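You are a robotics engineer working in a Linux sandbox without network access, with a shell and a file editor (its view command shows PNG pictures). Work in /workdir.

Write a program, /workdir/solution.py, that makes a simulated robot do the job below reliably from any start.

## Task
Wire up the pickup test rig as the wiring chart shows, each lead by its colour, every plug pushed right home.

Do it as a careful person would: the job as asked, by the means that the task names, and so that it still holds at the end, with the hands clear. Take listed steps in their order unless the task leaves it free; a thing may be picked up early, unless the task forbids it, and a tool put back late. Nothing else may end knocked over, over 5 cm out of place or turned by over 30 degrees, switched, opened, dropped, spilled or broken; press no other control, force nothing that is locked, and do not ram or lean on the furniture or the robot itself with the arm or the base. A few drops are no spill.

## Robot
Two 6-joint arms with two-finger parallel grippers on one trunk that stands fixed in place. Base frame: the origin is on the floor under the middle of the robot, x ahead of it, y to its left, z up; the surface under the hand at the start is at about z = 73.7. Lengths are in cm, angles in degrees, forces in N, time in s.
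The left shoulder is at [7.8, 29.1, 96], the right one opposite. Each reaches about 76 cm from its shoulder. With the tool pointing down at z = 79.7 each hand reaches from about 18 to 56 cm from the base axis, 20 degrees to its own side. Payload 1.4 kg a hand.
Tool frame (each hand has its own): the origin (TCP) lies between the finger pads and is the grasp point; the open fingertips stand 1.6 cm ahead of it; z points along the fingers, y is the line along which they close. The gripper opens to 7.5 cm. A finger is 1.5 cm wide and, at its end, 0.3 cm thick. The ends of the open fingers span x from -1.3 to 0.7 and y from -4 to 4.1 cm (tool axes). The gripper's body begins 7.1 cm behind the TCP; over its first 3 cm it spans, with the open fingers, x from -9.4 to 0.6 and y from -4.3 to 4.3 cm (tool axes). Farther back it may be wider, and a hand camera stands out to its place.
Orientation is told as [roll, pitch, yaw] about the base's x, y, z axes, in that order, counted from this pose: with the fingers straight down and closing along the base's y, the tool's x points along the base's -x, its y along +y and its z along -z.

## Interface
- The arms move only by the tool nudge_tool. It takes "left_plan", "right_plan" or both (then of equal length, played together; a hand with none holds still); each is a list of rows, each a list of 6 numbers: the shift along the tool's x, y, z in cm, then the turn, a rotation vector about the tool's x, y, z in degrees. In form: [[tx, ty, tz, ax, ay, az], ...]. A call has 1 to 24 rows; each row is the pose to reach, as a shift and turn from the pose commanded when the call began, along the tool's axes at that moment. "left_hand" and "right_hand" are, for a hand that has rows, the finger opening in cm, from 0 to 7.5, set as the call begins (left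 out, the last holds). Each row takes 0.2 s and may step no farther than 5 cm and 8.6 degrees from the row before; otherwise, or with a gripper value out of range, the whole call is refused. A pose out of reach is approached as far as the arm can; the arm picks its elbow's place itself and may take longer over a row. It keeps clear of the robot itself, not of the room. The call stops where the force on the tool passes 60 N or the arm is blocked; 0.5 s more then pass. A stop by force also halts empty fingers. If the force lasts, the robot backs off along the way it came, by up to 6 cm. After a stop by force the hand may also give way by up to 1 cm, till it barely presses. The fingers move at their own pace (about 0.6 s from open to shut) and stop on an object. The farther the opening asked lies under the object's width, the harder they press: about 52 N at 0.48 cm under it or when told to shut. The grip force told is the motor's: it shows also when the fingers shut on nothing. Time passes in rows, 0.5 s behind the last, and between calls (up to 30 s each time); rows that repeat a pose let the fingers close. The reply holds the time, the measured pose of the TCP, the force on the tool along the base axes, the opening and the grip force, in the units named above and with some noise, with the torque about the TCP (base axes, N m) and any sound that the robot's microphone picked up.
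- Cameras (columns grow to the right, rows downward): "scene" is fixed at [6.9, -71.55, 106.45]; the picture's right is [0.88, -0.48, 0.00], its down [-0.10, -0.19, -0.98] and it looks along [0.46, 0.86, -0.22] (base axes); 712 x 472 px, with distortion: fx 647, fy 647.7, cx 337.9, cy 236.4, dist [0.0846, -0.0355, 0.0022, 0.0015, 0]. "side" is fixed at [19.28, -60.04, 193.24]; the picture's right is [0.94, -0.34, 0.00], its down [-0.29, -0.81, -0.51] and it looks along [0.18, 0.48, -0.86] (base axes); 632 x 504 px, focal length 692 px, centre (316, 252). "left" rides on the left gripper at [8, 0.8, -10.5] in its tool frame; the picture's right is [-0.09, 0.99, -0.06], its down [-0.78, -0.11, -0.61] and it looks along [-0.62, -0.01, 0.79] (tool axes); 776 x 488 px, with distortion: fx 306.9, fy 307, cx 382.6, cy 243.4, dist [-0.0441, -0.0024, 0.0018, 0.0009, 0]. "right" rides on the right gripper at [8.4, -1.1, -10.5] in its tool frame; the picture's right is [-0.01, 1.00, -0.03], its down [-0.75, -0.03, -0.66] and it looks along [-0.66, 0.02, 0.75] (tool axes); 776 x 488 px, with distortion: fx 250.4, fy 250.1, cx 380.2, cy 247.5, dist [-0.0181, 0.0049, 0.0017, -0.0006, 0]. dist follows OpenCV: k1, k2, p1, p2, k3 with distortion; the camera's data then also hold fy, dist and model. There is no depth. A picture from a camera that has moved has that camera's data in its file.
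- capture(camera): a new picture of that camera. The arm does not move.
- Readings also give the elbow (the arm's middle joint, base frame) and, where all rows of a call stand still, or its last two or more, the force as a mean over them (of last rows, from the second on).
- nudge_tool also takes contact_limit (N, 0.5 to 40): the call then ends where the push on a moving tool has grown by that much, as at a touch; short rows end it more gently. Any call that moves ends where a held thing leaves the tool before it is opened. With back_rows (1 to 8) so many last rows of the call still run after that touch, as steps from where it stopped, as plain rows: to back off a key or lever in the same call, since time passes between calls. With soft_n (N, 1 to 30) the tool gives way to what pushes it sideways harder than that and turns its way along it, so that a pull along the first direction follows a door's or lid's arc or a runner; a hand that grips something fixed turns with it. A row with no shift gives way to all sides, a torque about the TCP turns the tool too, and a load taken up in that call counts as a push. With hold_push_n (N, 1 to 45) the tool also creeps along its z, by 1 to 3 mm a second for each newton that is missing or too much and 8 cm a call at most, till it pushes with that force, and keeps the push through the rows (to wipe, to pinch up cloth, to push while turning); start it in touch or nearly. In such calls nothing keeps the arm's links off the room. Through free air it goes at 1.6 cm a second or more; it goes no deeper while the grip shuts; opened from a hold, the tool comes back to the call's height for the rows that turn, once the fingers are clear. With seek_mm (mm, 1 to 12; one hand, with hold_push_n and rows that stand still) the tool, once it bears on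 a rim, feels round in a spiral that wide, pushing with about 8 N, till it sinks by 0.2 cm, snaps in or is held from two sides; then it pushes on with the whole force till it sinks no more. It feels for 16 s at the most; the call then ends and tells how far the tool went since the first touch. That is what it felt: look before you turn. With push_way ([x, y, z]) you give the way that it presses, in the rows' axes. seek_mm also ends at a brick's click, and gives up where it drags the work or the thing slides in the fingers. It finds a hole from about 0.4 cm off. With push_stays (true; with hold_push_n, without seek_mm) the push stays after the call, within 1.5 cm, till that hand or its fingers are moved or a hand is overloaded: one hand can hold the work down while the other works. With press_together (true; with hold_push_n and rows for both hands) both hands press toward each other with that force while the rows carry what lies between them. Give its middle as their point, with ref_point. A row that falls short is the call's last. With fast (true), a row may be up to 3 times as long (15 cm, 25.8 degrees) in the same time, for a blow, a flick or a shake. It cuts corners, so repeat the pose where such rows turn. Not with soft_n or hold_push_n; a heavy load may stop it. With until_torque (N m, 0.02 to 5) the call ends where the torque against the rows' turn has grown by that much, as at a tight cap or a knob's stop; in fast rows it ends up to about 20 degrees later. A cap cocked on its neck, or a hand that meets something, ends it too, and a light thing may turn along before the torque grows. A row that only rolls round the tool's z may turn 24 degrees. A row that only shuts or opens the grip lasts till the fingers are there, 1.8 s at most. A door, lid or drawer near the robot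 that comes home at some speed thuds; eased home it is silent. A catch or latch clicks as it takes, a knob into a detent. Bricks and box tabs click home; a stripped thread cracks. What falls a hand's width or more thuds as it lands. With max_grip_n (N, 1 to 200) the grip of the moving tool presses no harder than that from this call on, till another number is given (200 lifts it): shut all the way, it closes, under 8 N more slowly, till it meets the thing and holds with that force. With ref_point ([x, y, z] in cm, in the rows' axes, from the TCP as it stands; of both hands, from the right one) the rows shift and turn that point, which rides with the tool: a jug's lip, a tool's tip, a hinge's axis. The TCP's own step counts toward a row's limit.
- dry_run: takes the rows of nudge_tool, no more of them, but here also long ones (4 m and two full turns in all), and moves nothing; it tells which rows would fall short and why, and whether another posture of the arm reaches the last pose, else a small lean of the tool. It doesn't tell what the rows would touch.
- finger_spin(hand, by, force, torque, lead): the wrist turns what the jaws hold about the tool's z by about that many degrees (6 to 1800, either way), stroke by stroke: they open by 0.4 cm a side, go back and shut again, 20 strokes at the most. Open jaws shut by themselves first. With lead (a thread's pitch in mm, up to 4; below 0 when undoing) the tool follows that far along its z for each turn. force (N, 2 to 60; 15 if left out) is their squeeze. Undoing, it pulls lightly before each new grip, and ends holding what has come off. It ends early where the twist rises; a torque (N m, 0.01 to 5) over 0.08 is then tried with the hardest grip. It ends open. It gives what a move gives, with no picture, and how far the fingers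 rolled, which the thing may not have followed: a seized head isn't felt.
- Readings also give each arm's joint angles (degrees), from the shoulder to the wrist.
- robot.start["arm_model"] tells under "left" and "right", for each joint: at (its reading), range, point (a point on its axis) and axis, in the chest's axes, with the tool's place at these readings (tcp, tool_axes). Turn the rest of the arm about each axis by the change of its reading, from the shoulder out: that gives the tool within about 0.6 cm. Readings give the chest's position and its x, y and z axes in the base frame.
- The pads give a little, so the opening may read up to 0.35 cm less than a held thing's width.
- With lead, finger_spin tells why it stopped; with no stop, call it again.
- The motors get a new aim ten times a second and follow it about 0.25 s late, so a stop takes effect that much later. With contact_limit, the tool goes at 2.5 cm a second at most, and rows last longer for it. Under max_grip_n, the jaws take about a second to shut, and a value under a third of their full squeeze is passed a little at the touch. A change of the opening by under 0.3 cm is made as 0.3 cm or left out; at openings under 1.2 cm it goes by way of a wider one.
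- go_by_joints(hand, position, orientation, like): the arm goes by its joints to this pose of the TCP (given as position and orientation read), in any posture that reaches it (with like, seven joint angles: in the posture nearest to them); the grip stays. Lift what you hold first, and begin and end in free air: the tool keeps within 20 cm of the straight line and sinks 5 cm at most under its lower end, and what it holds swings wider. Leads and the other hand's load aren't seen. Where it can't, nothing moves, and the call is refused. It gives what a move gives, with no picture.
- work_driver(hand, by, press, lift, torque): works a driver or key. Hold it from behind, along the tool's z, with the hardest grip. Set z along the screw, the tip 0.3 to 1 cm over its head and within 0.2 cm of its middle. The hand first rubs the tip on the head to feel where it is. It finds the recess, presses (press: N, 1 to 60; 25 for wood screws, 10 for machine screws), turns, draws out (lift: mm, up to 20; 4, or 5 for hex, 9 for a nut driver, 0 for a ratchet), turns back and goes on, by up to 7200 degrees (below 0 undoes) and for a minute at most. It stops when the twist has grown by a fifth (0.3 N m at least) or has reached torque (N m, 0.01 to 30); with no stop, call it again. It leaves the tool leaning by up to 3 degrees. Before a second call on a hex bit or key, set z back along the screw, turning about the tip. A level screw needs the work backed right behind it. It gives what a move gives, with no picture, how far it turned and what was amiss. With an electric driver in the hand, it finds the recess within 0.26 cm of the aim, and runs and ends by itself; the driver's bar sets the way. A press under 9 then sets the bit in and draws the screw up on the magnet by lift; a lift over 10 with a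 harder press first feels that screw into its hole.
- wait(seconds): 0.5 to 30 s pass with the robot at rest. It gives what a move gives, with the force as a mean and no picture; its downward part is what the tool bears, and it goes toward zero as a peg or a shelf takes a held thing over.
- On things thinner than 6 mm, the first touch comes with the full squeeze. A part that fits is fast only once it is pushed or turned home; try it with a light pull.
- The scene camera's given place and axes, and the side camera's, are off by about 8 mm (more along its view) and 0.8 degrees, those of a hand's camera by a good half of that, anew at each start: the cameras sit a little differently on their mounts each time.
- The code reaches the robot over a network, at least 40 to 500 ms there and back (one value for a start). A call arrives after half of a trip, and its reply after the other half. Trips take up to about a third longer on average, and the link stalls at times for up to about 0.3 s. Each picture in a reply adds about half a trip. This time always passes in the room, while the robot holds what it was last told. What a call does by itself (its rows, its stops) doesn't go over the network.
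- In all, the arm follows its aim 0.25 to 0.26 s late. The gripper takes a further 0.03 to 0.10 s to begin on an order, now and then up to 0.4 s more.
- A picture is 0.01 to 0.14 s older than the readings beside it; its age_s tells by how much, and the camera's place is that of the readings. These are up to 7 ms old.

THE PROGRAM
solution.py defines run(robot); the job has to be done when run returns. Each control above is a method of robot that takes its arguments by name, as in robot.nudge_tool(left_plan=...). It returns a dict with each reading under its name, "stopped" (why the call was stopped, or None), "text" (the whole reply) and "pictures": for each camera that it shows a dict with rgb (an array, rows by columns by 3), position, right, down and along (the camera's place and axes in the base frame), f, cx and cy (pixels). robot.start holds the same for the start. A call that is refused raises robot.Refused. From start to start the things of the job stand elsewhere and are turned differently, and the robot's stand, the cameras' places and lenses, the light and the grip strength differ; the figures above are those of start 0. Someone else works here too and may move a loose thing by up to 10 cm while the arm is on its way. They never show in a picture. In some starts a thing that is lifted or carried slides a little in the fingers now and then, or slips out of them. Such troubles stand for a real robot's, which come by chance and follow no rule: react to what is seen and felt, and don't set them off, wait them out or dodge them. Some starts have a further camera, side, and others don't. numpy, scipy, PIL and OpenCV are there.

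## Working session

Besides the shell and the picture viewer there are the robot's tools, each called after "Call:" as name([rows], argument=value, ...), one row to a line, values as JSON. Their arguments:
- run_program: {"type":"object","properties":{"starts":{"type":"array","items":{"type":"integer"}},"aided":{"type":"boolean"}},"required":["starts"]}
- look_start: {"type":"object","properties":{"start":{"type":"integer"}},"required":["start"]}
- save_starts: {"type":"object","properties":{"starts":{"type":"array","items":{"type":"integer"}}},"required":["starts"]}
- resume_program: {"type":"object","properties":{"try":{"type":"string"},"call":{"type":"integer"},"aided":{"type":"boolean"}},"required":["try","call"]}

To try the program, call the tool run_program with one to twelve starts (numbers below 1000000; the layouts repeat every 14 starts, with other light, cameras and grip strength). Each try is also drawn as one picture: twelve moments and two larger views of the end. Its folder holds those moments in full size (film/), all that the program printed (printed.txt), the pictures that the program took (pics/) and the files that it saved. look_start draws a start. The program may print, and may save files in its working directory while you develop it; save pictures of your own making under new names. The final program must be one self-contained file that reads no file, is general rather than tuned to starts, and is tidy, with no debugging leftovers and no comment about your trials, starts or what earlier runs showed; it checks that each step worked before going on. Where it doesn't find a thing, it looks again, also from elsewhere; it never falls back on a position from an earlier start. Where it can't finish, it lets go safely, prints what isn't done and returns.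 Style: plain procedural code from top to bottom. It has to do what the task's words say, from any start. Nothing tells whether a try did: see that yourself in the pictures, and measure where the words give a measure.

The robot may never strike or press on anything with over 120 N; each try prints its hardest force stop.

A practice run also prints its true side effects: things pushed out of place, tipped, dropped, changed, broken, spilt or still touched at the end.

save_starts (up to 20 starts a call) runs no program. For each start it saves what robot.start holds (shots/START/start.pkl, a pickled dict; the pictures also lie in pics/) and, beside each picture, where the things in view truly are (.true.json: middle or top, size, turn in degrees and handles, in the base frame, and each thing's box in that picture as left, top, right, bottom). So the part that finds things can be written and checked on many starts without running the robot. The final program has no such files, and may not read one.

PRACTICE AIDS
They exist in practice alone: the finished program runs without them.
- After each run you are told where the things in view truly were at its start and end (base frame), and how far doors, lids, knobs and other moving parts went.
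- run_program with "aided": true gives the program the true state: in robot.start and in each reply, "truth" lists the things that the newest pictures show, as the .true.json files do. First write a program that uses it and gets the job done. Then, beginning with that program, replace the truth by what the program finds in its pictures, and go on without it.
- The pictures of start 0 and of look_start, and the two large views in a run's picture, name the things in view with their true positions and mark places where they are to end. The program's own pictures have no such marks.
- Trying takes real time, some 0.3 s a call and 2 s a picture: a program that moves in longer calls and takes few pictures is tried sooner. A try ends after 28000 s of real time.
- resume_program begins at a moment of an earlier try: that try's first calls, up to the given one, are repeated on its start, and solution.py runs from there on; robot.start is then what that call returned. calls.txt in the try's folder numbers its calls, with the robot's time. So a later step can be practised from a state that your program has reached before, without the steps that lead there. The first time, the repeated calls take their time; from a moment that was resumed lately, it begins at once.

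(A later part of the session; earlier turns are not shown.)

View /workdir/view/a.png

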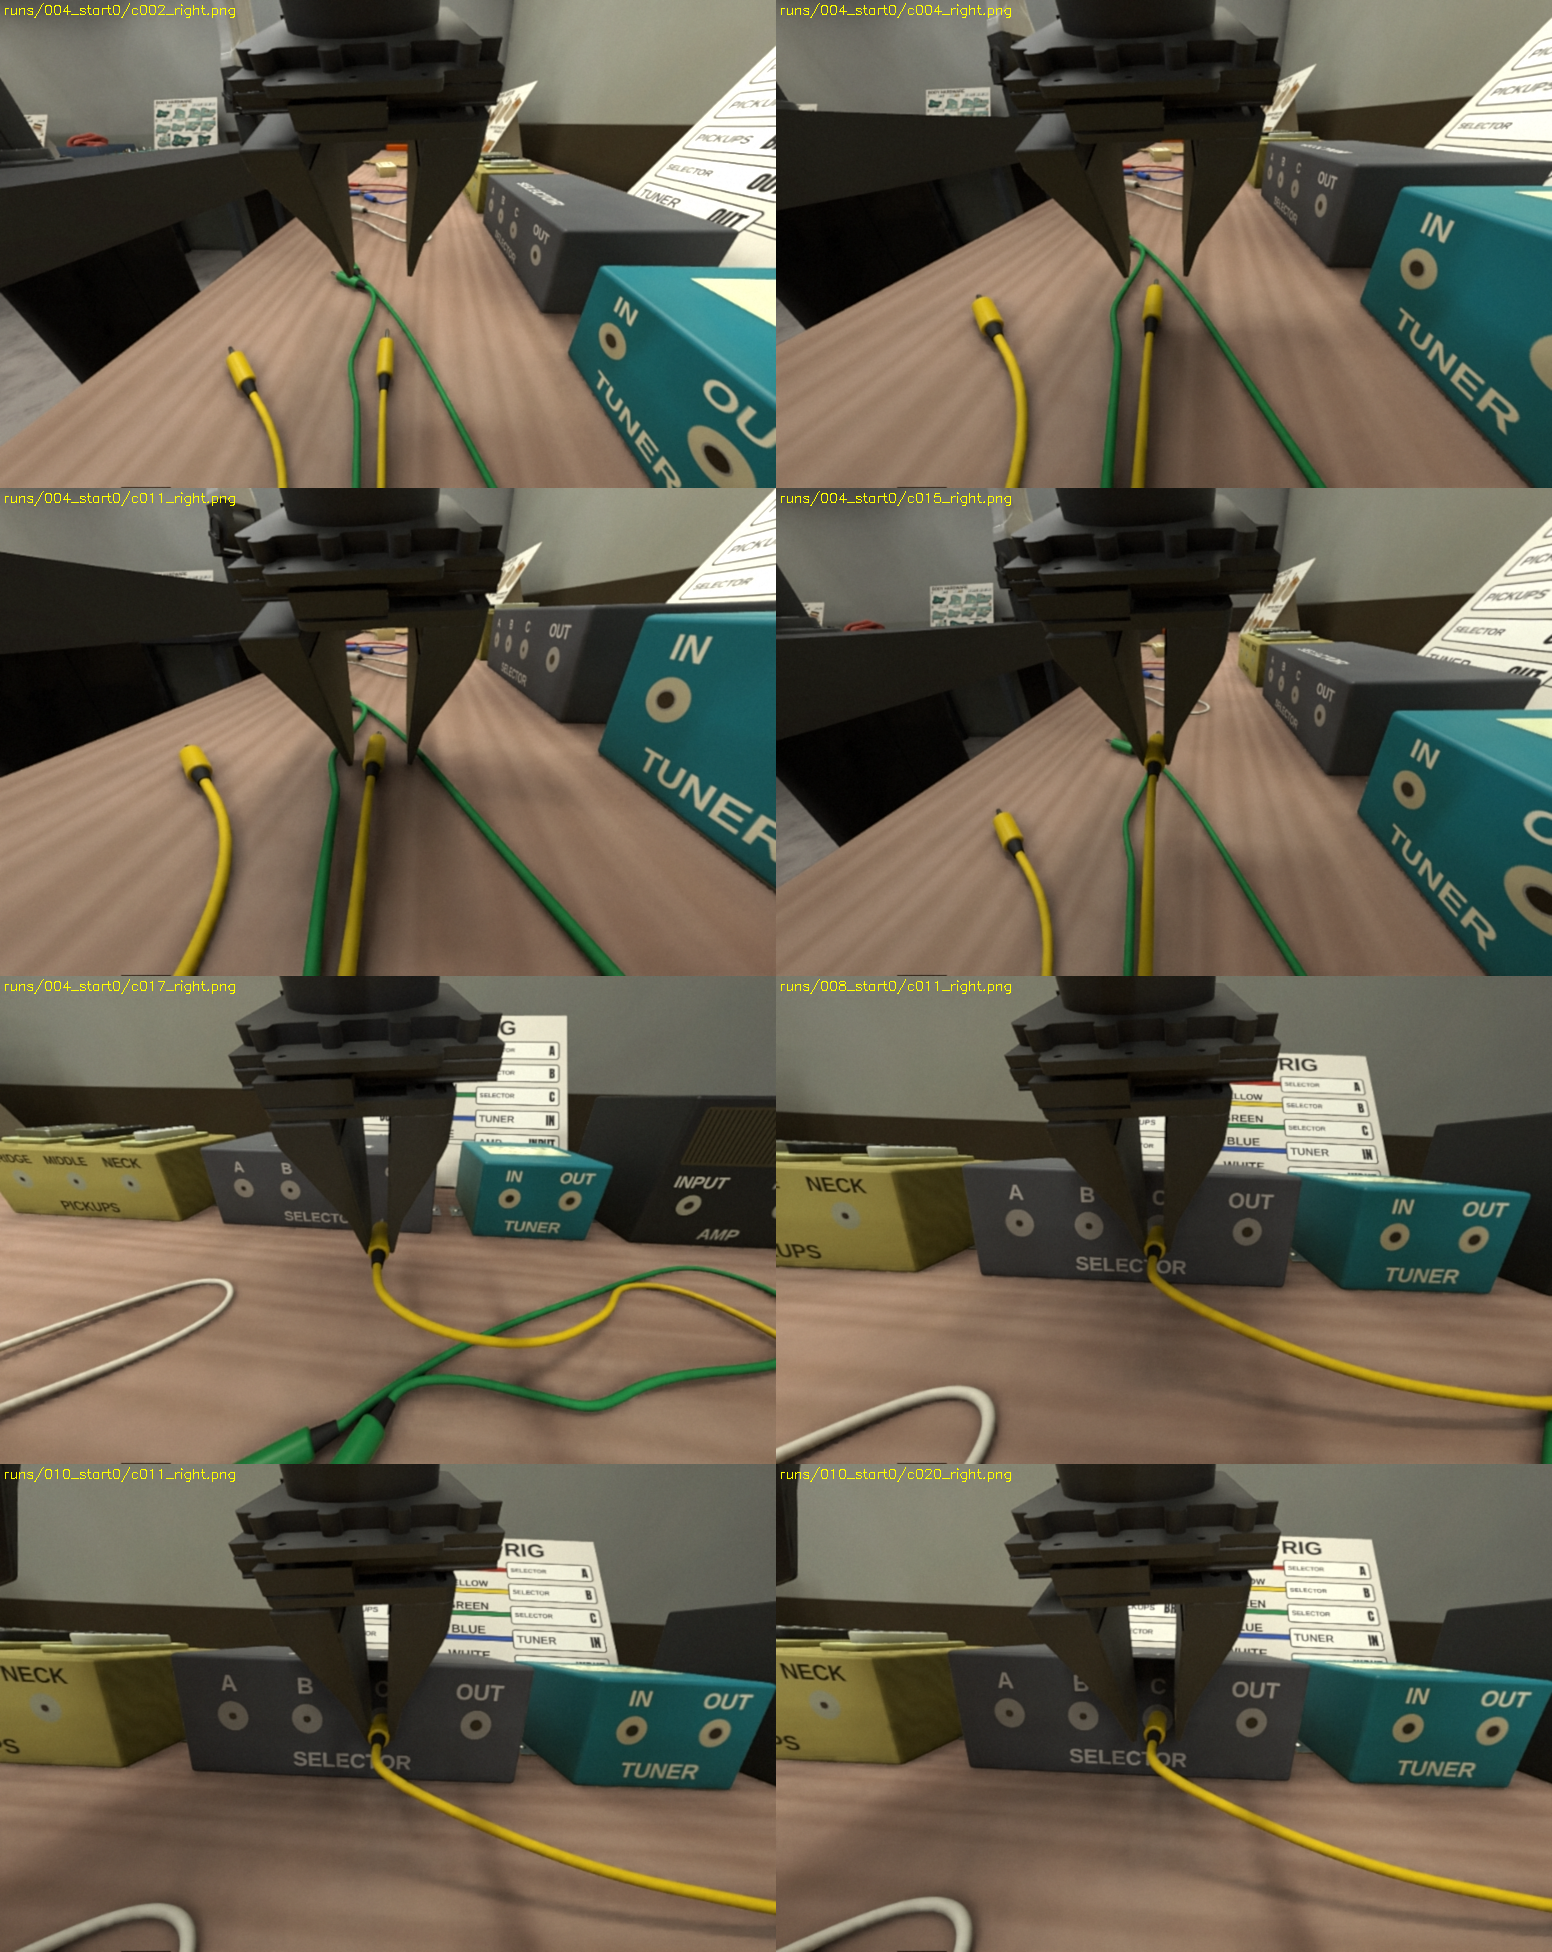

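```bash
cd /workdir && grep -l seek runs/*/solution.py; for r in 005 007 009 010 011; do echo == $r; sed -n '/^def run/,$p' runs/${r}_start0/solution.py | cut -c1-260 | head -30; cut -c1-220 runs/${r}_start0/printed.txt | head -30; done
```

```text
== 005
def run(robot):
    init(robot);print(robot.start.keys())
    try:
        g=[-.1,0,1.2];h='right'
        S[h]=at([50,4.7,78],2,25,g)
        n=np.array([np.cos(np.radians(5)),np.sin(np.radians(5)),0]);sock=np.array([54.94,5.14,77.8])
        def mine(r): return max(plugs(r,'yellow'),key=lambda p:p[0][0])
        def rep(r):
            q=joints(r,h);qc=ik(S['arm'+h],S[h],q);Jc=fk(S['arm'+h],q)[1]
            tau=Jc.T@np.r_[np.array(r[h+'_force'])/100,r[h+'_torque']]
            print('     ',mine(r),'dq',np.degrees(qc-q).round(1),'tau',tau.round(2),[l for l in r['text'].split('\n') if 'sound' in l or 'hear' in l])
        r=go(h,S[h])
        for gap in (1.2,.6,.5,.5,.5):
            T=S[h].copy();T[:3,3]+=(sock-n*(2.6+gap)-mine(r)[0])*.9;r=go(h,T);rep(r)
        cap(h);cap('left')
        for k in range(14):
            T=S[h].copy();T[:3,3]+=n*.4;r=go(h,T);rep(r)
            if k in (3,8,13): cap(h);cap('left')
    finally: save()
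dict_keys(['stopped', 'text', 'time_s', 'left_position', 'left_orientation', 'left_force', 'left_torque', 'left_gripper_width', 'left_gripper_force', 'left_joint angles', 'left_elbow', 'right_position', 'right_orientatio
 right t 29.1 cmd [49.4   4.68 79.05] err [-0.07 -0.25  0.26] [0.1 0.1 0. ] F [-1.1, -1.7, -0.9] w 0.97 None [] 1.0s
 right t 30.1 cmd [50.08  5.77 79.14] err [-0.03 -0.31  0.05] [-0.   0.3  0.1] F [-1.4, -2.4, -0.6] w 0.97 None [] 2.0s
      ([51.1, 4.6, 77.6], -85.0, 89) dq [ 0.3  0.7 -1.2  0.3  0.2  0.3] tau [-0.52  0.78  0.88  0.67  0.16 -0.15] []
 right t 31.0 cmd [50.67  6.   79.32] err [-0.08 -0.2   0.18] [0.1 0.1 0. ] F [-1.2, -1.1, 1.5] w 0.97 None [] 2.1s
      ([51.5, 5.0, 77.8], -85.0, 90) dq [ 0.2  1.2 -2.1  0.9  0.2  0.1] tau [-0.03 -0.59 -0.08  0.29  0.05 -0.07] []
 right t 32.0 cmd [50.99  5.88 79.32] err [-0.01 -0.18  0.24] [-0.   0.1 -0.2] F [-1.4, -1.1, -0.6] w 0.97 None [] 1.7s
      ([51.6, 5.1, 77.8], -85.0, 89) dq [ 0.1  0.7 -0.9  0.1  0.  -0.1] tau [-0.01  0.6   0.59  0.43 -0.02 -0.03] []
 right t 33.0 cmd [51.21  5.68 79.32] err [-0.03 -0.08  0.18] [-0.   0.1 -0.2] F [-1.4, -0.6, 0.7] w 0.97 None [] 1.6s
      ([51.6, 5.1, 77.7], -85.0, 89) dq [ 0.   0.3 -0.3 -0.1 -0.1 -0.2] tau [ 0.25 -0.17  0.11  0.29 -0.03 -0.05] []
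 right t 33.9 cmd [51.44  5.47 79.41] err [-0.04 -0.01  0.17] [-0.1 -0.  -0.1] F [-1.0, -1.2, -0.4] w 0.97 None [] 1.5s
      ([51.7, 5.1, 77.8], -85.0, 89) dq [-0.1  0.1  0.2 -0.4 -0.2 -0.2] tau [-0.19  0.45  0.46  0.36  0.05 -0.05] []
 right t 35.8 cmd [51.84  5.51 79.41] err [ 0.08 -0.16  0.18] [-0.2 -0.1 -0.3] F [-1.8, -1.2, 0.3] w 0.97 None [] 2.2s
      ([51.7, 5.1, 77.7], -85.0, 89) dq [ 0.1 -0.3  1.  -0.8 -0.3 -0.1] tau [ 0.08  0.17  0.36  0.48 -0.   -0.04] []
 right t 36.8 cmd [52.24  5.54 79.41] err [-0.26 -0.04  0.1 ] [-0.1 -0.1 -0. ] F [0.1, -0.1, 0.3] w 0.97 None [] 1.9s
Traceback (most recent call last):
  File "solution.py", line 83, in run
    T=S[h].copy();T[:3,3]+=n*.4;r=go(h,T);rep(r)
                                          ~~~^^^
  File "solution.py", line 77, in rep
    print('     ',mine(r),'dq',np.degrees(qc-q).round(1),'tau',tau.round(2),[l for l in r['text'].split('\n') if 'sound' in l or 'hear' in l])
                                          ~~^~
TypeError: unsupported operand type(s) for -: 'NoneType' and 'float'
== 007
def run(robot):
    init(robot);np.set_printoptions(suppress=True)
    try:
        g=[-.1,0,1.2];h='right';th=35
        def mine(r): return max(plugs(r,'yellow'),key=lambda p:p[0][0])
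        def rep(r):
            q=joints(r,h);qc=ik(S['arm'+h],S[h],q);Jc=fk(S['arm'+h],q)[1];M=read_pose(r,h)
            tau=Jc.T@np.r_[np.array(r[h+'_force'])/100,r[h+'_torque']];m=mine(r)
            print('cmd',S[h][:3,3].round(1),'e',(M[:3,3]-S[h][:3,3]).round(1),'true',m,'d',(m[0]-M[:3,3]-M[:3,:3]@g).round(1),'F',r[h+'_force'],'dq',np.degrees(qc-q).round(1),'tau',tau.round(1),[l for l in r['text'].split('\n') if 'sound' in l or 'hear' in l])
        go(h,at([43.1,-10.9,82],96,th,g),grip=3.0)
        go(h,at([43.1,-10.9,75],96,th,g))
        go(h,at([43.1,-10.9,73.9],96,th,g))
        r=go(h,S[h],grip=0,hold=4);cap(h)
        r=go(h,at([43.1,-10.7,80],96,th,g))
        r=go(h,at([46,0,78],2,th,g));rep(r)
        a=S['arm'+h];q0=ik(a,S[h],joints(r,h))
        for d in (2,1.5,1,.5,0,-1,-2,-1.5,-1,-.5,0):
            q=q0.copy();q[0]+=np.radians(d);rep(go(h,fk(a,q)[0],quiet=True))
        print('push')
        for x in list(np.arange(49,56,.5))+[54,53,52,51,50,49]:
            rep(go(h,at([x,2.5+(x-49)*.09,78],2,th,g),quiet=True))
        go(h,at([49.5,5.5,78],2,th,g));cap(h)
    finally: save()
 right t 3.7 cmd [ 43.18 -11.67  82.93] err [-0.06  0.12  0.18] [-0.3 -0.1 -0.1] F [-1.6, 0.1, -0.8] w 3.0 None [] 2.1s
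 right t 5.1 cmd [ 43.18 -11.67  75.93] err [ 0.11 -0.03  0.32] [-0.2 -0.3 -0.2] F [0.4, 0.7, -0.2] w 3.0 None [] 0.8s
 right t 6.0 cmd [ 43.18 -11.67  74.83] err [ 0.12 -0.    0.69] [-0.1 -0.3 -0.2] F [-2.5, -1.6, 5.6] w 3.04 None [] 0.9s
 right t 8.0 cmd [ 43.18 -11.67  74.83] err [-0.36 -0.11  0.68] [ 0.2  0.8 -0.4] F [-2.1, 0.2, 2.4] w 0.97 None [] 2.7s
 right t 9.8 cmd [ 43.18 -11.47  80.93] err [-0.2  -0.09 -0.3 ] [ 0.2  0.5 -0.1] F [-0.1, 0.1, -1.0] w 0.97 None [] 2.9s
 right t 13.3 cmd [45.23 -0.03 78.93] err [-0.04 -0.27  0.07] [-0.   0.2  0.2] F [-1.5, -2.0, 0.6] w 0.97 None [] 10.8s
cmd [45.2 -0.  78.9] e [-0.  -0.3  0.1] true ([46.5, -1.1, 77.4], -85.0, 89) d [ 0.5 -0.8 -0.7] F [-1.5, -2.0, 0.6] dq [ 0.3  0.5 -0.5  0.1  0.3  0.4] tau [-0.3  0.1  0.7  0.5  0.1 -0.1] []
cmd [44.2  1.3 78.9] e [-0.  -0.3  0.1] true ([45.5, 0.3, 77.4], -84.0, 89) d [ 0.6 -0.8 -0.7] F [-1.0, -1.7, 0.0] dq [ 0.3  0.3 -0.2 -0.3  0.2 -0.1] tau [-0.4  0.3  0.7  0.4  0.2 -0. ] []
cmd [44.4  1.  78.9] e [-0.1 -0.1  0.1] true ([45.6, 0.4, 77.4], -83.0, 89) d [ 0.5 -0.6 -0.7] F [-0.4, -0.4, 0.0] dq [-0.   0.3 -0.2 -0.2  0.3  0.1] tau [-0.   0.1  0.2  0.1  0.  -0. ] []
cmd [44.7  0.7 78.9] e [-0.1  0.1  0.2] true ([45.8, 0.1, 77.5], -84.0, 90) d [ 0.4 -0.7 -0.7] F [-0.5, -1.1, -0.6] dq [-0.1  0.3 -0.1 -0.1  0.  -0. ] tau [-0.3  0.5  0.6  0.3  0.1 -0.1] []
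cmd [45.   0.3 78.9] e [-0.1  0.   0.1] true ([46.1, -0.2, 77.5], -84.0, 90) d [ 0.4 -0.6 -0.6] F [-1.2, -0.7, 0.2] dq [-0.1  0.3 -0.2  0.  -0.1 -0. ] tau [ 0.1  0.1  0.4  0.3 -0.  -0. ] []
cmd [45.2 -0.  78.9] e [-0.1  0.   0.1] true ([46.3, -0.6, 77.4], -85.0, 90) d [ 0.4 -0.6 -0.7] F [-0.5, -1.1, 0.0] dq [-0.1  0.2 -0.2  0.   0.  -0. ] tau [-0.3  0.2  0.4  0.3  0.1 -0.1] []
cmd [45.7 -0.7 78.9] e [-0.1  0.   0.1] true ([46.9, -1.3, 77.4], -86.0, 90) d [ 0.4 -0.6 -0.7] F [0.3, -0.2, -0.2] dq [-0.   0.2 -0.2  0.2  0.   0.1] tau [-0.2  0.1  0.  -0.   0.  -0. ] []
cmd [46.3 -1.4 78.9] e [-0.1  0.1  0.1] true ([47.4, -1.9, 77.4], -87.0, 90) d [ 0.5 -0.6 -0.7] F [-0.5, -0.2, 0.0] dq [-0.1  0.2 -0.2  0.2  0.  -0. ] tau [ 0.1  0.1  0.2  0.1 -0.  -0. ] []
cmd [46.  -1.1 78.9] e [ 0.  -0.1  0.1] true ([47.4, -1.9, 77.4], -87.0, 90) d [ 0.6 -0.8 -0.7] F [-0.5, 0.1, 0.0] dq [ 0.1  0.2 -0.2  0.2  0.  -0.1] tau [ 0.2  0.1  0.1  0.1 -0.1  0. ] []
cmd [45.7 -0.7 78.9] e [ 0.  -0.1  0.1] true ([47.2, -1.6, 77.4], -86.0, 90) d [ 0.6 -0.8 -0.7] F [-0.7, 0.2, -0.2] dq [ 0.2  0.3 -0.2  0.2  0.  -0.1] tau [ 0.3  0.2  0.2  0.1 -0.1  0. ] []
cmd [45.5 -0.4 78.9] e [ 0.1 -0.1  0.1] true ([46.9, -1.3, 77.4], -86.0, 90) d [ 0.6 -0.8 -0.7] F [0.0, 0.3, 0.0] dq [ 0.2  0.3 -0.2  0.2  0.  -0.1] tau [ 0.1 -0.  -0.  -0.  -0.  -0. ] []
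cmd [45.2 -0.  78.9] e [ 0.1 -0.1  0.1] true ([46.7, -1.0, 77.4], -85.0, 90) d [ 0.6 -0.9 -0.7] F [-0.6, 0.2, 0.0] dq [ 0.2  0.3 -0.2  0.2  0.  -0.1] tau [ 0.3  0.   0.1  0.1 -0.1  0. ] []
push
cmd [48.2  2.5 78.9] e [-0.1 -0.3  0.3] true ([49.5, 1.5, 77.6], -85.0, 90) d [ 0.6 -0.7 -0.7] F [-1.0, -1.8, -0.2] dq [ 0.1  1.  -1.3  0.6 -0.  -0.3] tau [-0.4  0.4  0.7  0.4  0.1 -0.1] []
cmd [48.7  2.5 78.9] e [-0.1 -0.1  0.1] true ([49.9, 1.8, 77.4], -85.0, 90) d [ 0.5 -0.6 -0.7] F [-0.1, -0.5, -0.2] dq [-0.   0.5 -0.9  0.4 -0.2 -0.4] tau [-0.2  0.1  0.2  0.1  0.1 -0. ] []
cmd [49.2  2.6 78.9] e [-0.1 -0.   0.1] true ([50.4, 2.0, 77.5], -85.0, 90) d [ 0.4 -0.6 -0.6] F [0.0, -0.7, 0.5] dq [-0.1  0.4 -0.6  0.4 -0.3 -0.4] tau [-0.3 -0.2 -0.   0.1  0.1 -0. ] []
cmd [49.7  2.6 78.9] e [-0.1 -0.1  0.1] true ([50.8, 1.9, 77.4], -85.0, 90) d [ 0.4 -0.6 -0.7] F [0.5, -0.8, -0.4] dq [-0.   0.6 -1.1  0.5 -0.2 -0.4] tau [-0.5  0.2  0.2  0.1  0.1 -0. ] []
cmd [50.2  2.7 78.9] e [-0.1 -0.1  0.2] true ([51.4, 2.0, 77.5], -85.0, 90) d [ 0.5 -0.6 -0.7] F [-1.0, -1.6, 0.0] dq [-0.   0.6 -0.9  0.5 -0.3 -0.4] tau [-0.4  0.3  0.6  0.4  0.1 -0.1] []
cmd [50.7  2.7 78.9] e [-0.  -0.1  0.1] true ([51.9, 2.1, 77.4], -85.0, 90) d [ 0.4 -0.5 -0.7] F [-1.3, -1.7, -0.5] dq [ 0.   0.4 -0.6  0.5 -0.3 -0.3] tau [-0.4  0.6  0.8  0.5  0.1 -0. ] []
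cmd [51.2  2.7 78.9] e [-0.2 -0.   0.2] true ([52.3, 2.2, 77.4], -85.0, 90) d [ 0.4 -0.5 -0.8] F [-1.8, -0.6, -0.4] dq [-0.1  0.5 -0.9  0.4 -0.3 -0.4] tau [ 0.3  0.5  0.7  0.4 -0.1  0. ] []
cmd [51.7  2.8 78.9] e [-0.6 -0.1 -0. ] true ([52.3, 2.2, 77.3], -86.0, 89) d [ 0.4 -0.5 -0.7] F [-2.5, -1.2, -0.6] dq [-0.3  0.6 -0.8 -0.7 -0.1 -0.4] tau [ 0.2  0.8  1.   0.7 -0.1 -0. ] []
cmd [52.2  2.8 78.9] e [-1.  -0.2 -0.1] true ([52.3, 2.2, 77.2], -87.0, 88) d [ 0.4 -0.5 -0.7] F [-3.0, -2.2, -0.7] dq [-0.4  0.8 -1.2 -1.3  0.4 -0.2] tau [-0.1  1.   1.4  0.9  0.  -0. ] []
cmd [52.7  2.9 78.9] e [-1.5 -0.2 -0.2] true ([52.3, 2.2, 77.1], -88.0, 87) d [ 0.3 -0.5 -0.6] F [-5.8, -1.7, 2.0] dq [-0.6  0.8 -1.3 -2.2  0.5 -0.3] tau [ 1.1 -0.1  1.1  1.1 -0.2 -0. ] []
cmd [53.2  2.9 78.9] e [-1.9 -0.2 -0.4] true ([52.3, 2.2, 76.9], -88.0, 86) d [ 0.3 -0.5 -0.7] F [-5.2, -1.0, 1.1] dq [-0.8  1.  -1.8 -2.8  0.9 -0.2] tau [ 1.2  0.2  1.1  1.  -0.3 -0. ] []
== 009
def run(robot):
    init(robot);np.set_printoptions(suppress=True)
    try:
        g=[-.1,0,1.2];h='right';th=35
        def mine(r): return max(plugs(r,'yellow'),key=lambda p:p[0][0])
        def rep(r):
            M=read_pose(r,h);m=mine(r)
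            print('M',(M[:3,3]+M[:3,:3]@g).round(2),r[h+'_orientation'],'true',m,'F',r[h+'_force'],r[h+'_gripper_width'],[l for l in r['text'].split('\n') if not l.startswith(('left','right_','chest','time','right joints'))])
        S[h]=TC
        n=np.array([np.cos(np.radians(5)),np.sin(np.radians(5)),0])
        go('left',tool([42,22,92],-50,20),quiet=True);go('left',tool([46,20,85],-60,30),quiet=True);cap('left')
        T=TB.copy();T[:3,3]+=n*1.2
        for F in (12,12,15,18,21,24,27,15,5,0):
            print(F,end=' ');rep(go(h,pushed(h,T,n*F),quiet=True))
            if F in (27,0): cap(h);cap('left')
        rep(go(h,T,grip=2.2,hold=2,quiet=True));T[2,3]+=4;T[0,3]-=2;rep(go(h,T,quiet=True));cap(h);cap('left')
    finally: save()
12 M [45.61 -1.1  76.78] [-1.5, -31.6, 3.2] true ([46.1, -1.8, 76.2], -89.0, 86) F [-2.0, -0.9, 0.5] 0.97 []
12 M [45.57 -1.03 76.86] [-1.5, -31.6, 3.3] true ([46.1, -1.8, 76.3], -89.0, 86) F [-0.1, -1.0, 0.8] 0.97 []
15 M [47.27 -0.59 77.71] [-0.1, -34.6, 1.5] true ([47.7, -1.2, 77.1], -86.0, 89) F [-0.5, -1.9, -0.1] 0.97 []
18 M [49.44 -0.63 78.85] [2.0, -38.4, -1.6] true ([49.9, -1.2, 78.1], -82.0, 93) F [0.6, 0.6, -0.5] 0.97 []
21 M [51.2  -0.69 79.81] [3.7, -41.6, -4.5] true ([51.6, -1.3, 79.1], -79.0, 96) F [-1.0, -1.9, 0.7] 0.97 []
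24 M [52.31 -0.8  80.49] [5.1, -43.3, -6.5] true ([52.7, -1.2, 79.7], -77.0, 98) F [-3.8, -1.2, -0.2] 0.97 []
27 M [52.42 -0.85 80.57] [5.2, -43.5, -6.8] true ([52.7, -1.2, 79.7], -78.0, 98) F [-7.6, -0.2, 1.9] 0.97 []
15 M [48.08 -0.8  77.98] [0.4, -35.6, 0.2] true ([48.6, -1.5, 77.4], -85.0, 91) F [-0.2, 0.1, 0.4] 0.97 []
5 M [40.99 -1.65 74.99] [-4.6, -22.9, 8.3] true ([41.5, -2.4, 74.5], -95.0, 78) F [0.1, -0.1, 2.0] 0.97 []
0 M [39.21 -1.49 74.93] [-5.3, -20.0, 10.6] true ([40.0, -2.4, 74.5], -96.0, 75) F [2.1, -0.1, 3.3] 0.97 []
M [38.01 -1.91 74.58] [-5.9, -17.6, 11.3] true ([39.0, -2.2, 74.4], -52.0, 81) F [0.1, -1.3, 2.3] 2.18 []
M [38.01 -1.91 74.58] [-5.9, -17.6, 11.3] true ([39.0, -2.2, 74.4], -52.0, 81) F [-0.3, -0.6, 1.8] 2.18 []
== 010
def run(robot):
    init(robot);np.set_printoptions(suppress=True)
    try:
        g=[-.1,0,1.2];h='right';th=35
        def mine(r): return max(plugs(r,'yellow'),key=lambda p:p[0][0])
        def rep(r):
            M=read_pose(r,h);m=mine(r)
            print('M',(M[:3,3]+M[:3,:3]@g).round(2),r[h+'_orientation'],'true',m,'F',r[h+'_force'],r[h+'_gripper_width'],[l for l in r['text'].split('\n') if not l.startswith(('left','right_','chest','time','right joints'))])
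        S[h]=TC
        n=np.array([np.cos(np.radians(5)),np.sin(np.radians(5)),0])
        go('left',tool([42,22,92],-50,20),quiet=True);go('left',tool([46,20,85],-60,30),quiet=True);cap('left')
        T=TB.copy();T[:3,3]+=n*1.2
        for F in (12,12,15,18,21,24,27,15,5,0):
            print(F,end=' ');rep(go(h,pushed(h,T,n*F),quiet=True))
            if F in (27,0): cap(h);cap('left')
        rep(go(h,T,grip=2.2,hold=2,quiet=True));T[2,3]+=4;T[0,3]-=2;rep(go(h,T,quiet=True));cap(h);cap('left')
    finally: save()
12 M [52.85  5.3  78.78] [-0.3, -35.7, 1.7] true ([52.9, 4.9, 77.9], -85.0, 90) F [-12.1, -1.2, 0.7] 0.97 []
12 M [52.86  5.29 78.79] [-0.3, -35.7, 1.7] true ([52.9, 4.9, 77.9], -85.0, 90) F [-12.5, -2.6, -0.3] 0.97 []
15 M [53.02  5.19 78.83] [-0.8, -35.4, 2.0] true ([53.0, 4.9, 77.9], -85.0, 89) F [-17.8, -2.8, 0.3] 0.97 []
18 M [53.19  5.19 78.93] [-0.5, -35.7, 1.6] true ([53.0, 5.0, 77.9], -85.0, 89) F [-17.7, -1.3, 1.9] 0.97 []
21 M [53.32  5.12 78.94] [-0.5, -35.9, 1.4] true ([53.0, 5.0, 77.9], -85.0, 90) F [-20.8, -1.7, 0.5] 0.97 []
24 M [53.64  5.09 78.97] [0.0, -36.4, 0.7] true ([53.3, 5.0, 77.9], -85.0, 90) F [-20.5, -3.0, -2.2] 0.97 ['heard: snap']
27 M [53.87  5.09 79.03] [0.3, -36.8, 0.3] true ([53.4, 5.0, 77.9], -84.0, 90) F [-27.3, -3.7, -0.2] 0.97 []
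15 M [53.47  5.3  78.83] [0.3, -36.2, 0.8] true ([53.4, 5.0, 77.9], -84.0, 90) F [-12.6, 0.1, 1.4] 0.97 []
5 M [53.17  5.45 78.7 ] [0.3, -35.7, 1.3] true ([53.4, 5.0, 77.9], -84.0, 90) F [-7.3, -1.4, 1.8] 0.97 []
0 M [53.03  5.61 78.69] [0.3, -35.5, 1.6] true ([53.4, 5.0, 77.9], -84.0, 90) F [0.9, 2.3, -1.7] 0.97 []
M [52.93  5.57 78.5 ] [0.2, -35.3, 1.8] true ([53.4, 5.0, 77.9], -84.0, 90) F [1.0, 0.4, -0.9] 2.18 []
M [52.93  5.57 78.5 ] [0.2, -35.3, 1.8] true ([53.4, 5.0, 77.9], -84.0, 90) F [0.2, 0.6, -0.7] 2.18 []
== 011
def run(robot):
    init(robot);np.set_printoptions(suppress=True)
    try:
        g=[-.1,0,1.2];h='right';th=35
        def mine(r): return max(plugs(r,'yellow'),key=lambda p:p[0][0])
        S[h]=at([49.5,5.5,78],2,th,g)
        n=np.array([np.cos(np.radians(5)),np.sin(np.radians(5)),0]);home=np.array([53.4,5.0,77.88]);B=np.array([n,np.cross([0,0,1],n),[0,0,1]])
        def rel(r): return (B@(mine(r)[0]-home)).round(2)
        r=go(h,S[h])
        for off in [(0,0),(.25,0),(-.25,0),(0,.25),(0,-.25),(.4,0),(-.4,0),(0,.4),(0,-.4),(.6,0),(0,.6),(0,-.6),(.85,0)]:
            for k in range(5):
                e=np.r_[-1.8,off]-rel(r)
                if np.abs(e[1:]).max()<.07 and abs(e[0])<.15: break
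                T=S[h].copy();T[:3,3]+=e@B;r=go(h,T,quiet=True)
            out=[rel(r)];T0=S[h].copy();T=T0.copy();T[:3,3]+=n*.7
            for F in (0,2,5): r=go(h,pushed(h,T,n*F),quiet=True);out.append(rel(r))
            print(off,k,*out)
            go(h,pushed(h,T0,-2*n),quiet=True,step=1);r=go(h,T0,quiet=True)
    finally: save()
 right t 46.1 cmd [48.73  5.47 78.93] err [ 0.01 -0.21  0.08] [ 0.2 -0.1  0.2] F [-0.2, -0.2, -0.6] w 0.97 None [] 1.0s
(0, 0) 4 [-1.71 -0.05 -0.08] [-1.39  0.22  0.22] [-1.39  0.22  0.22] [-1.39  0.22  0.22]
(0.25, 0) 4 [-1.78  0.26 -0.18] [-1.39  0.22  0.02] [-1.39  0.22  0.02] [-1.39  0.22  0.02]
(-0.25, 0) 4 [-1.84 -0.34  0.12] [-1.4   0.02  0.82] [-1.4   0.02  0.82] [-1.4   0.02  0.82]
(0, 0.25) 4 [-1.7   0.05  0.42] [-1.38  0.32  0.62] [-1.38  0.32  0.62] [-1.38  0.32  0.62]
(0, -0.25) 4 [-1.6   0.04  0.12] [-1.3   0.01  0.12] [-1.1  -0.    0.02] [-1.   -0.01  0.02]
(0.4, 0) 4 [-1.77  0.46  0.22] [-1.34  0.72  0.82] [-1.34  0.72  0.82] [-1.34  0.72  0.82]
(-0.4, 0) 4 [-1.64 -0.36  0.12] [-1.34 -0.38  0.52] [-1.34 -0.38  0.52] [-1.34 -0.38  0.52]
(0, 0.4) 4 [-1.59  0.24  1.02] [-1.37  0.42  1.02] [-1.37  0.42  1.02] [-1.37  0.42  1.02]
(0, -0.4) 4 [-1.82 -0.14 -0.48] [-1.3   0.01  0.22] [-1.1  -0.    0.02] [-1.   -0.01  0.02]
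(0.6, 0) 4 [-1.55  0.64  0.22] [-1.34  0.72  0.12] [-1.34  0.72  0.12] [-1.34  0.72  0.12]
(0, 0.6) 4 [-1.81 -0.04  0.62] [-1.4   0.02  1.32] [-1.4   0.02  1.32] [-1.4   0.02  1.32]
(0, -0.6) 4 [-1.81 -0.04 -0.68] [-1.38  0.32 -0.48] [-1.38  0.32 -0.48] [-1.38  0.32 -0.48]
(0.85, 0) 4 [-1.82  0.96 -0.08] [-1.4   1.23  0.32] [-1.4   1.23  0.32] [-1.4   1.23  0.32]
```

```bash
cd /workdir && cat exp/sfm.py exp/play.py; sed -n '/^def run/,$p' runs/006_start0/solution.py
```

```text
exec(open('exp/base.py').read())
import sys,scipy.sparse as sp,scipy.sparse.linalg as spl
run=sys.argv[1];L=pickle.load(open(run+'/log.pkl','rb'))
V=[];last=None
for i,l in enumerate(L):
    if 'h' in l: last=l
    if 'cap' in l:
        c=l['r']['pictures'][l['cap']];V.append(dict(i=i,tag=l['tag'],c=c,r=last['r'],cmd=last['cmd'],g=cv2.imread(f"{run}/c{i:03d}_{l['cap']}.png",0)))
c=V[0]['c'];K=np.array([[c['f'],0,c['cx']],[0,c['fy'],c['cy']],[0,0,1]])
mx=np.max([cv2.blur(v['g'],(5,5)) for v in V],0);mask=cv2.erode((mx>95).astype(np.uint8),np.ones((13,13)))
sift=cv2.SIFT_create(1500,contrastThreshold=.02,enable_precise_upscale=True)
for v in V:
    k,d=sift.detectAndCompute(v['g'],mask);v['d']=d;v['u']=cv2.undistortPoints(np.array([p.pt for p in k])[:,None],K,c['dist'])[:,0]
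    cc=v['c'];u,_,vt=np.linalg.svd(np.array([cc['right'],cc['down'],cc['along']]).T);v['T0']=pose(u@vt,cc['position'])
par={}
def find(a):
    while par.setdefault(a,a)!=a: par[a]=par[par[a]];a=par[a]
    return a
bf=cv2.BFMatcher();far=[i for i,v in enumerate(V) if v['tag']=='far']
for i,j in [(0,j) for j in range(1,len(V))]+[(i,j) for i in far for j in far if i<j]:
    m=[a for a,b in bf.knnMatch(V[i]['d'],V[j]['d'],2) if a.distance<.7*b.distance]
    if len(m)<12: continue
    A=V[i]['u'][[a.queryIdx for a in m]];B=V[j]['u'][[a.trainIdx for a in m]]
    E,ok=cv2.findEssentialMat(A,B,np.eye(3),cv2.RANSAC,.999,1/c['f'])
    for a,o in zip(m,ok[:,0]):
        if o: par[find((i,a.queryIdx))]=find((j,a.trainIdx))
tr={}
for a in list(par): tr.setdefault(find(a),[]).append(a)
tr=[t for t in tr.values() if len(t)>=3 and len({a[0] for a in t})==len(t) and sum(a[0] in far for a in t)>=1]
P=[];O=[]
for t in tr:
    A=np.zeros((3,3));b=np.zeros(3)
    for i,k in t:
        d=V[i]['T0'][:3,:3]@np.r_[V[i]['u'][k],1];d/=np.linalg.norm(d);M=np.eye(3)-np.outer(d,d);A+=M;b+=M@V[i]['T0'][:3,3]
    p=np.linalg.solve(A,b)
    if np.linalg.eigvalsh(A)[0]<.02 or min(((p-V[i]['T0'][:3,3])@V[i]['T0'][:3,2]) for i,k in t)<8: continue
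    O+=[(i,len(P),*V[i]['u'][k]) for i,k in t];P.append(p)
P=np.array(P);O=np.array(O);ci=O[:,0].astype(int);pi=O[:,1].astype(int);T=np.array([v['T0'] for v in V]);T0=T.copy();n=len(V)
def sk(v):
    z=0*v[:,0];return np.stack([z,-v[:,2],v[:,1],v[:,2],z,-v[:,0],-v[:,1],v[:,0],z],1).reshape(-1,3,3)
for it in range(30):
    R=T[ci,:3,:3];D=P[pi]-T[ci,:3,3];X=np.einsum('ni,nij->nj',D,R);e=(X[:,:2]/X[:,2:]-O[:,2:])*c['f']
    Jp=np.zeros((len(X),2,3));Jp[:,0,0]=Jp[:,1,1]=1/X[:,2];Jp[:,:,2]=-X[:,:2]/X[:,2:]**2;Jp=Jp@R.transpose(0,2,1)*c['f']
    s=max(.5,10*.7**it);w=3/np.sqrt(1+(e**2).sum(1)/s**2)
    Jb=np.concatenate([-Jp,Jp@sk(D),Jp],2)*w[:,None,None]
    cols=np.concatenate([ci[:,None]*6+np.arange(6),n*6+pi[:,None]*3+np.arange(3)],1)
    Jm=sp.csr_matrix((Jb.ravel(),(np.repeat(np.arange(2*len(X)),9),np.repeat(cols,2,0).ravel())))
    pw=np.r_[np.tile([1/9]*3+[25]*3,n),np.full(P.size,1e-3)]
    pe=np.r_[np.concatenate([np.r_[T[i,:3,3]-T0[i,:3,3],lg(T[i,:3,:3]@T0[i,:3,:3].T)] for i in range(n)]),np.zeros(P.size)]
    d=spl.spsolve((Jm.T@Jm+sp.diags(pw)).tocsc(),-(Jm.T@(e*w[:,None]).ravel()+pw*pe))
    for i in range(n): T[i,:3,3]+=d[6*i:6*i+3];T[i,:3,:3]=rv(d[6*i+3:6*i+6])@T[i,:3,:3]
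    P+=d[6*n:].reshape(-1,3)
ee=np.linalg.norm(e,axis=1);cnt=np.bincount(ci[ee<1],minlength=n)
print(run,len(P),np.median(ee),cnt[far],cnt[:49].min())
pickle.dump(dict(T=T,T0=T0,P=P,cnt=cnt,V=[{k:v[k] for k in('i','tag','r','cmd','c')} for v in V],start=L[0]['r']),open(run+'/sfm.pkl','wb'))
exec(open('exp/base.py').read())
import sys
from scipy.optimize import least_squares
np.set_printoptions(suppress=True,linewidth=200,precision=2)
for s in (0,1,8,13):
    D=pickle.load(open(f'runs/006_start{s}/sfm.pkl','rb'));h='left';a=arm(D['start'],h);V=D['V']
    Q=np.array([ik(a,read_pose(v['r'],h),joints(v['r'],h)) for v in V])
    print('start',s,'ik-vs-joints',np.degrees(np.abs(Q-[joints(v['r'],h) for v in V]).max(0)))
    X=np.linalg.inv(read_pose(V[0]['r'],h))@D['T0'][0]
    idx=[i for i in range(len(V)) if D['cnt'][i]>25]
    def dq(x,i):
        T=D['T'][i].copy();T[:3,3]=(T[:3,3]-[35,15,90])*(1+x[6]);T=pose(rv(x[3:6]),x[:3]+[35,15,90])@T@np.linalg.inv(X@pose(rv(x[10:13]),x[7:10]))
        C,Jc,_=fk(a,Q[i]+x[13:19]);return np.linalg.solve(Jc,np.r_[T[:3,3]-C[:3,3],lg(T[:3,:3]@C[:3,:3].T)])
    f=lambda x:np.r_[np.degrees([dq(x,i)*(1 if V[i]['tag']=='far' else .4) for i in idx]).ravel()/.3,x[7:10]/1,x[10:13]/.1,x[13:19]/.1]
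    r=least_squares(f,np.zeros(19));x=r.x
    print(' world',x[:3],np.degrees(x[3:6]),x[6],'cam',x[7:10],np.degrees(x[10:13]),'off',np.degrees(x[13:]))
    E=np.degrees([dq(x,i) for i in range(len(V))])
    for j in range(6):
        ii=[i for i,v in enumerate(V) if v['tag']==f'j{j}'];print(' j',j,np.degrees(Q[ii,j]-Q[0,j]),'->',E[ii,j])
    print(' far std',E[[i for i in idx if V[i]['tag']=='far']].std(0))
def run(robot):
    init(robot)
    try:
        h='left';a=S['arm'+h]
        go('right',tool([28,-35,98]))
        T=tool([38,15,87],-10,28);r=go(h,T);q0=ik(a,T,joints(r,h));cap(h,'ref')
        for j in range(6):
            for d in (3,2.2,1.4,0,-3,-2.2,-1.4,0):
                q=q0.copy();q[j]+=np.radians(d);go(h,fk(a,q)[0],quiet=True,step=1.5);cap(h,f'j{j}')
        rng=np.random.default_rng(1)
        for k in range(22):
            while True:
                p=[rng.uniform(30,42),rng.uniform(-5,45),rng.uniform(84,95)]
                T=tool(p,(12-p[1])*1.2+rng.uniform(-35,35),rng.uniform(0,38),rng.uniform(-12,12));q=ik(a,T,q0)
                if q is not None and q[2]>.7: break
            r=go(h,T,quiet=True);cap(h,'far')
            if 'reach' in r['text']: S[h]=read_pose(r,h)
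    finally: save()
```

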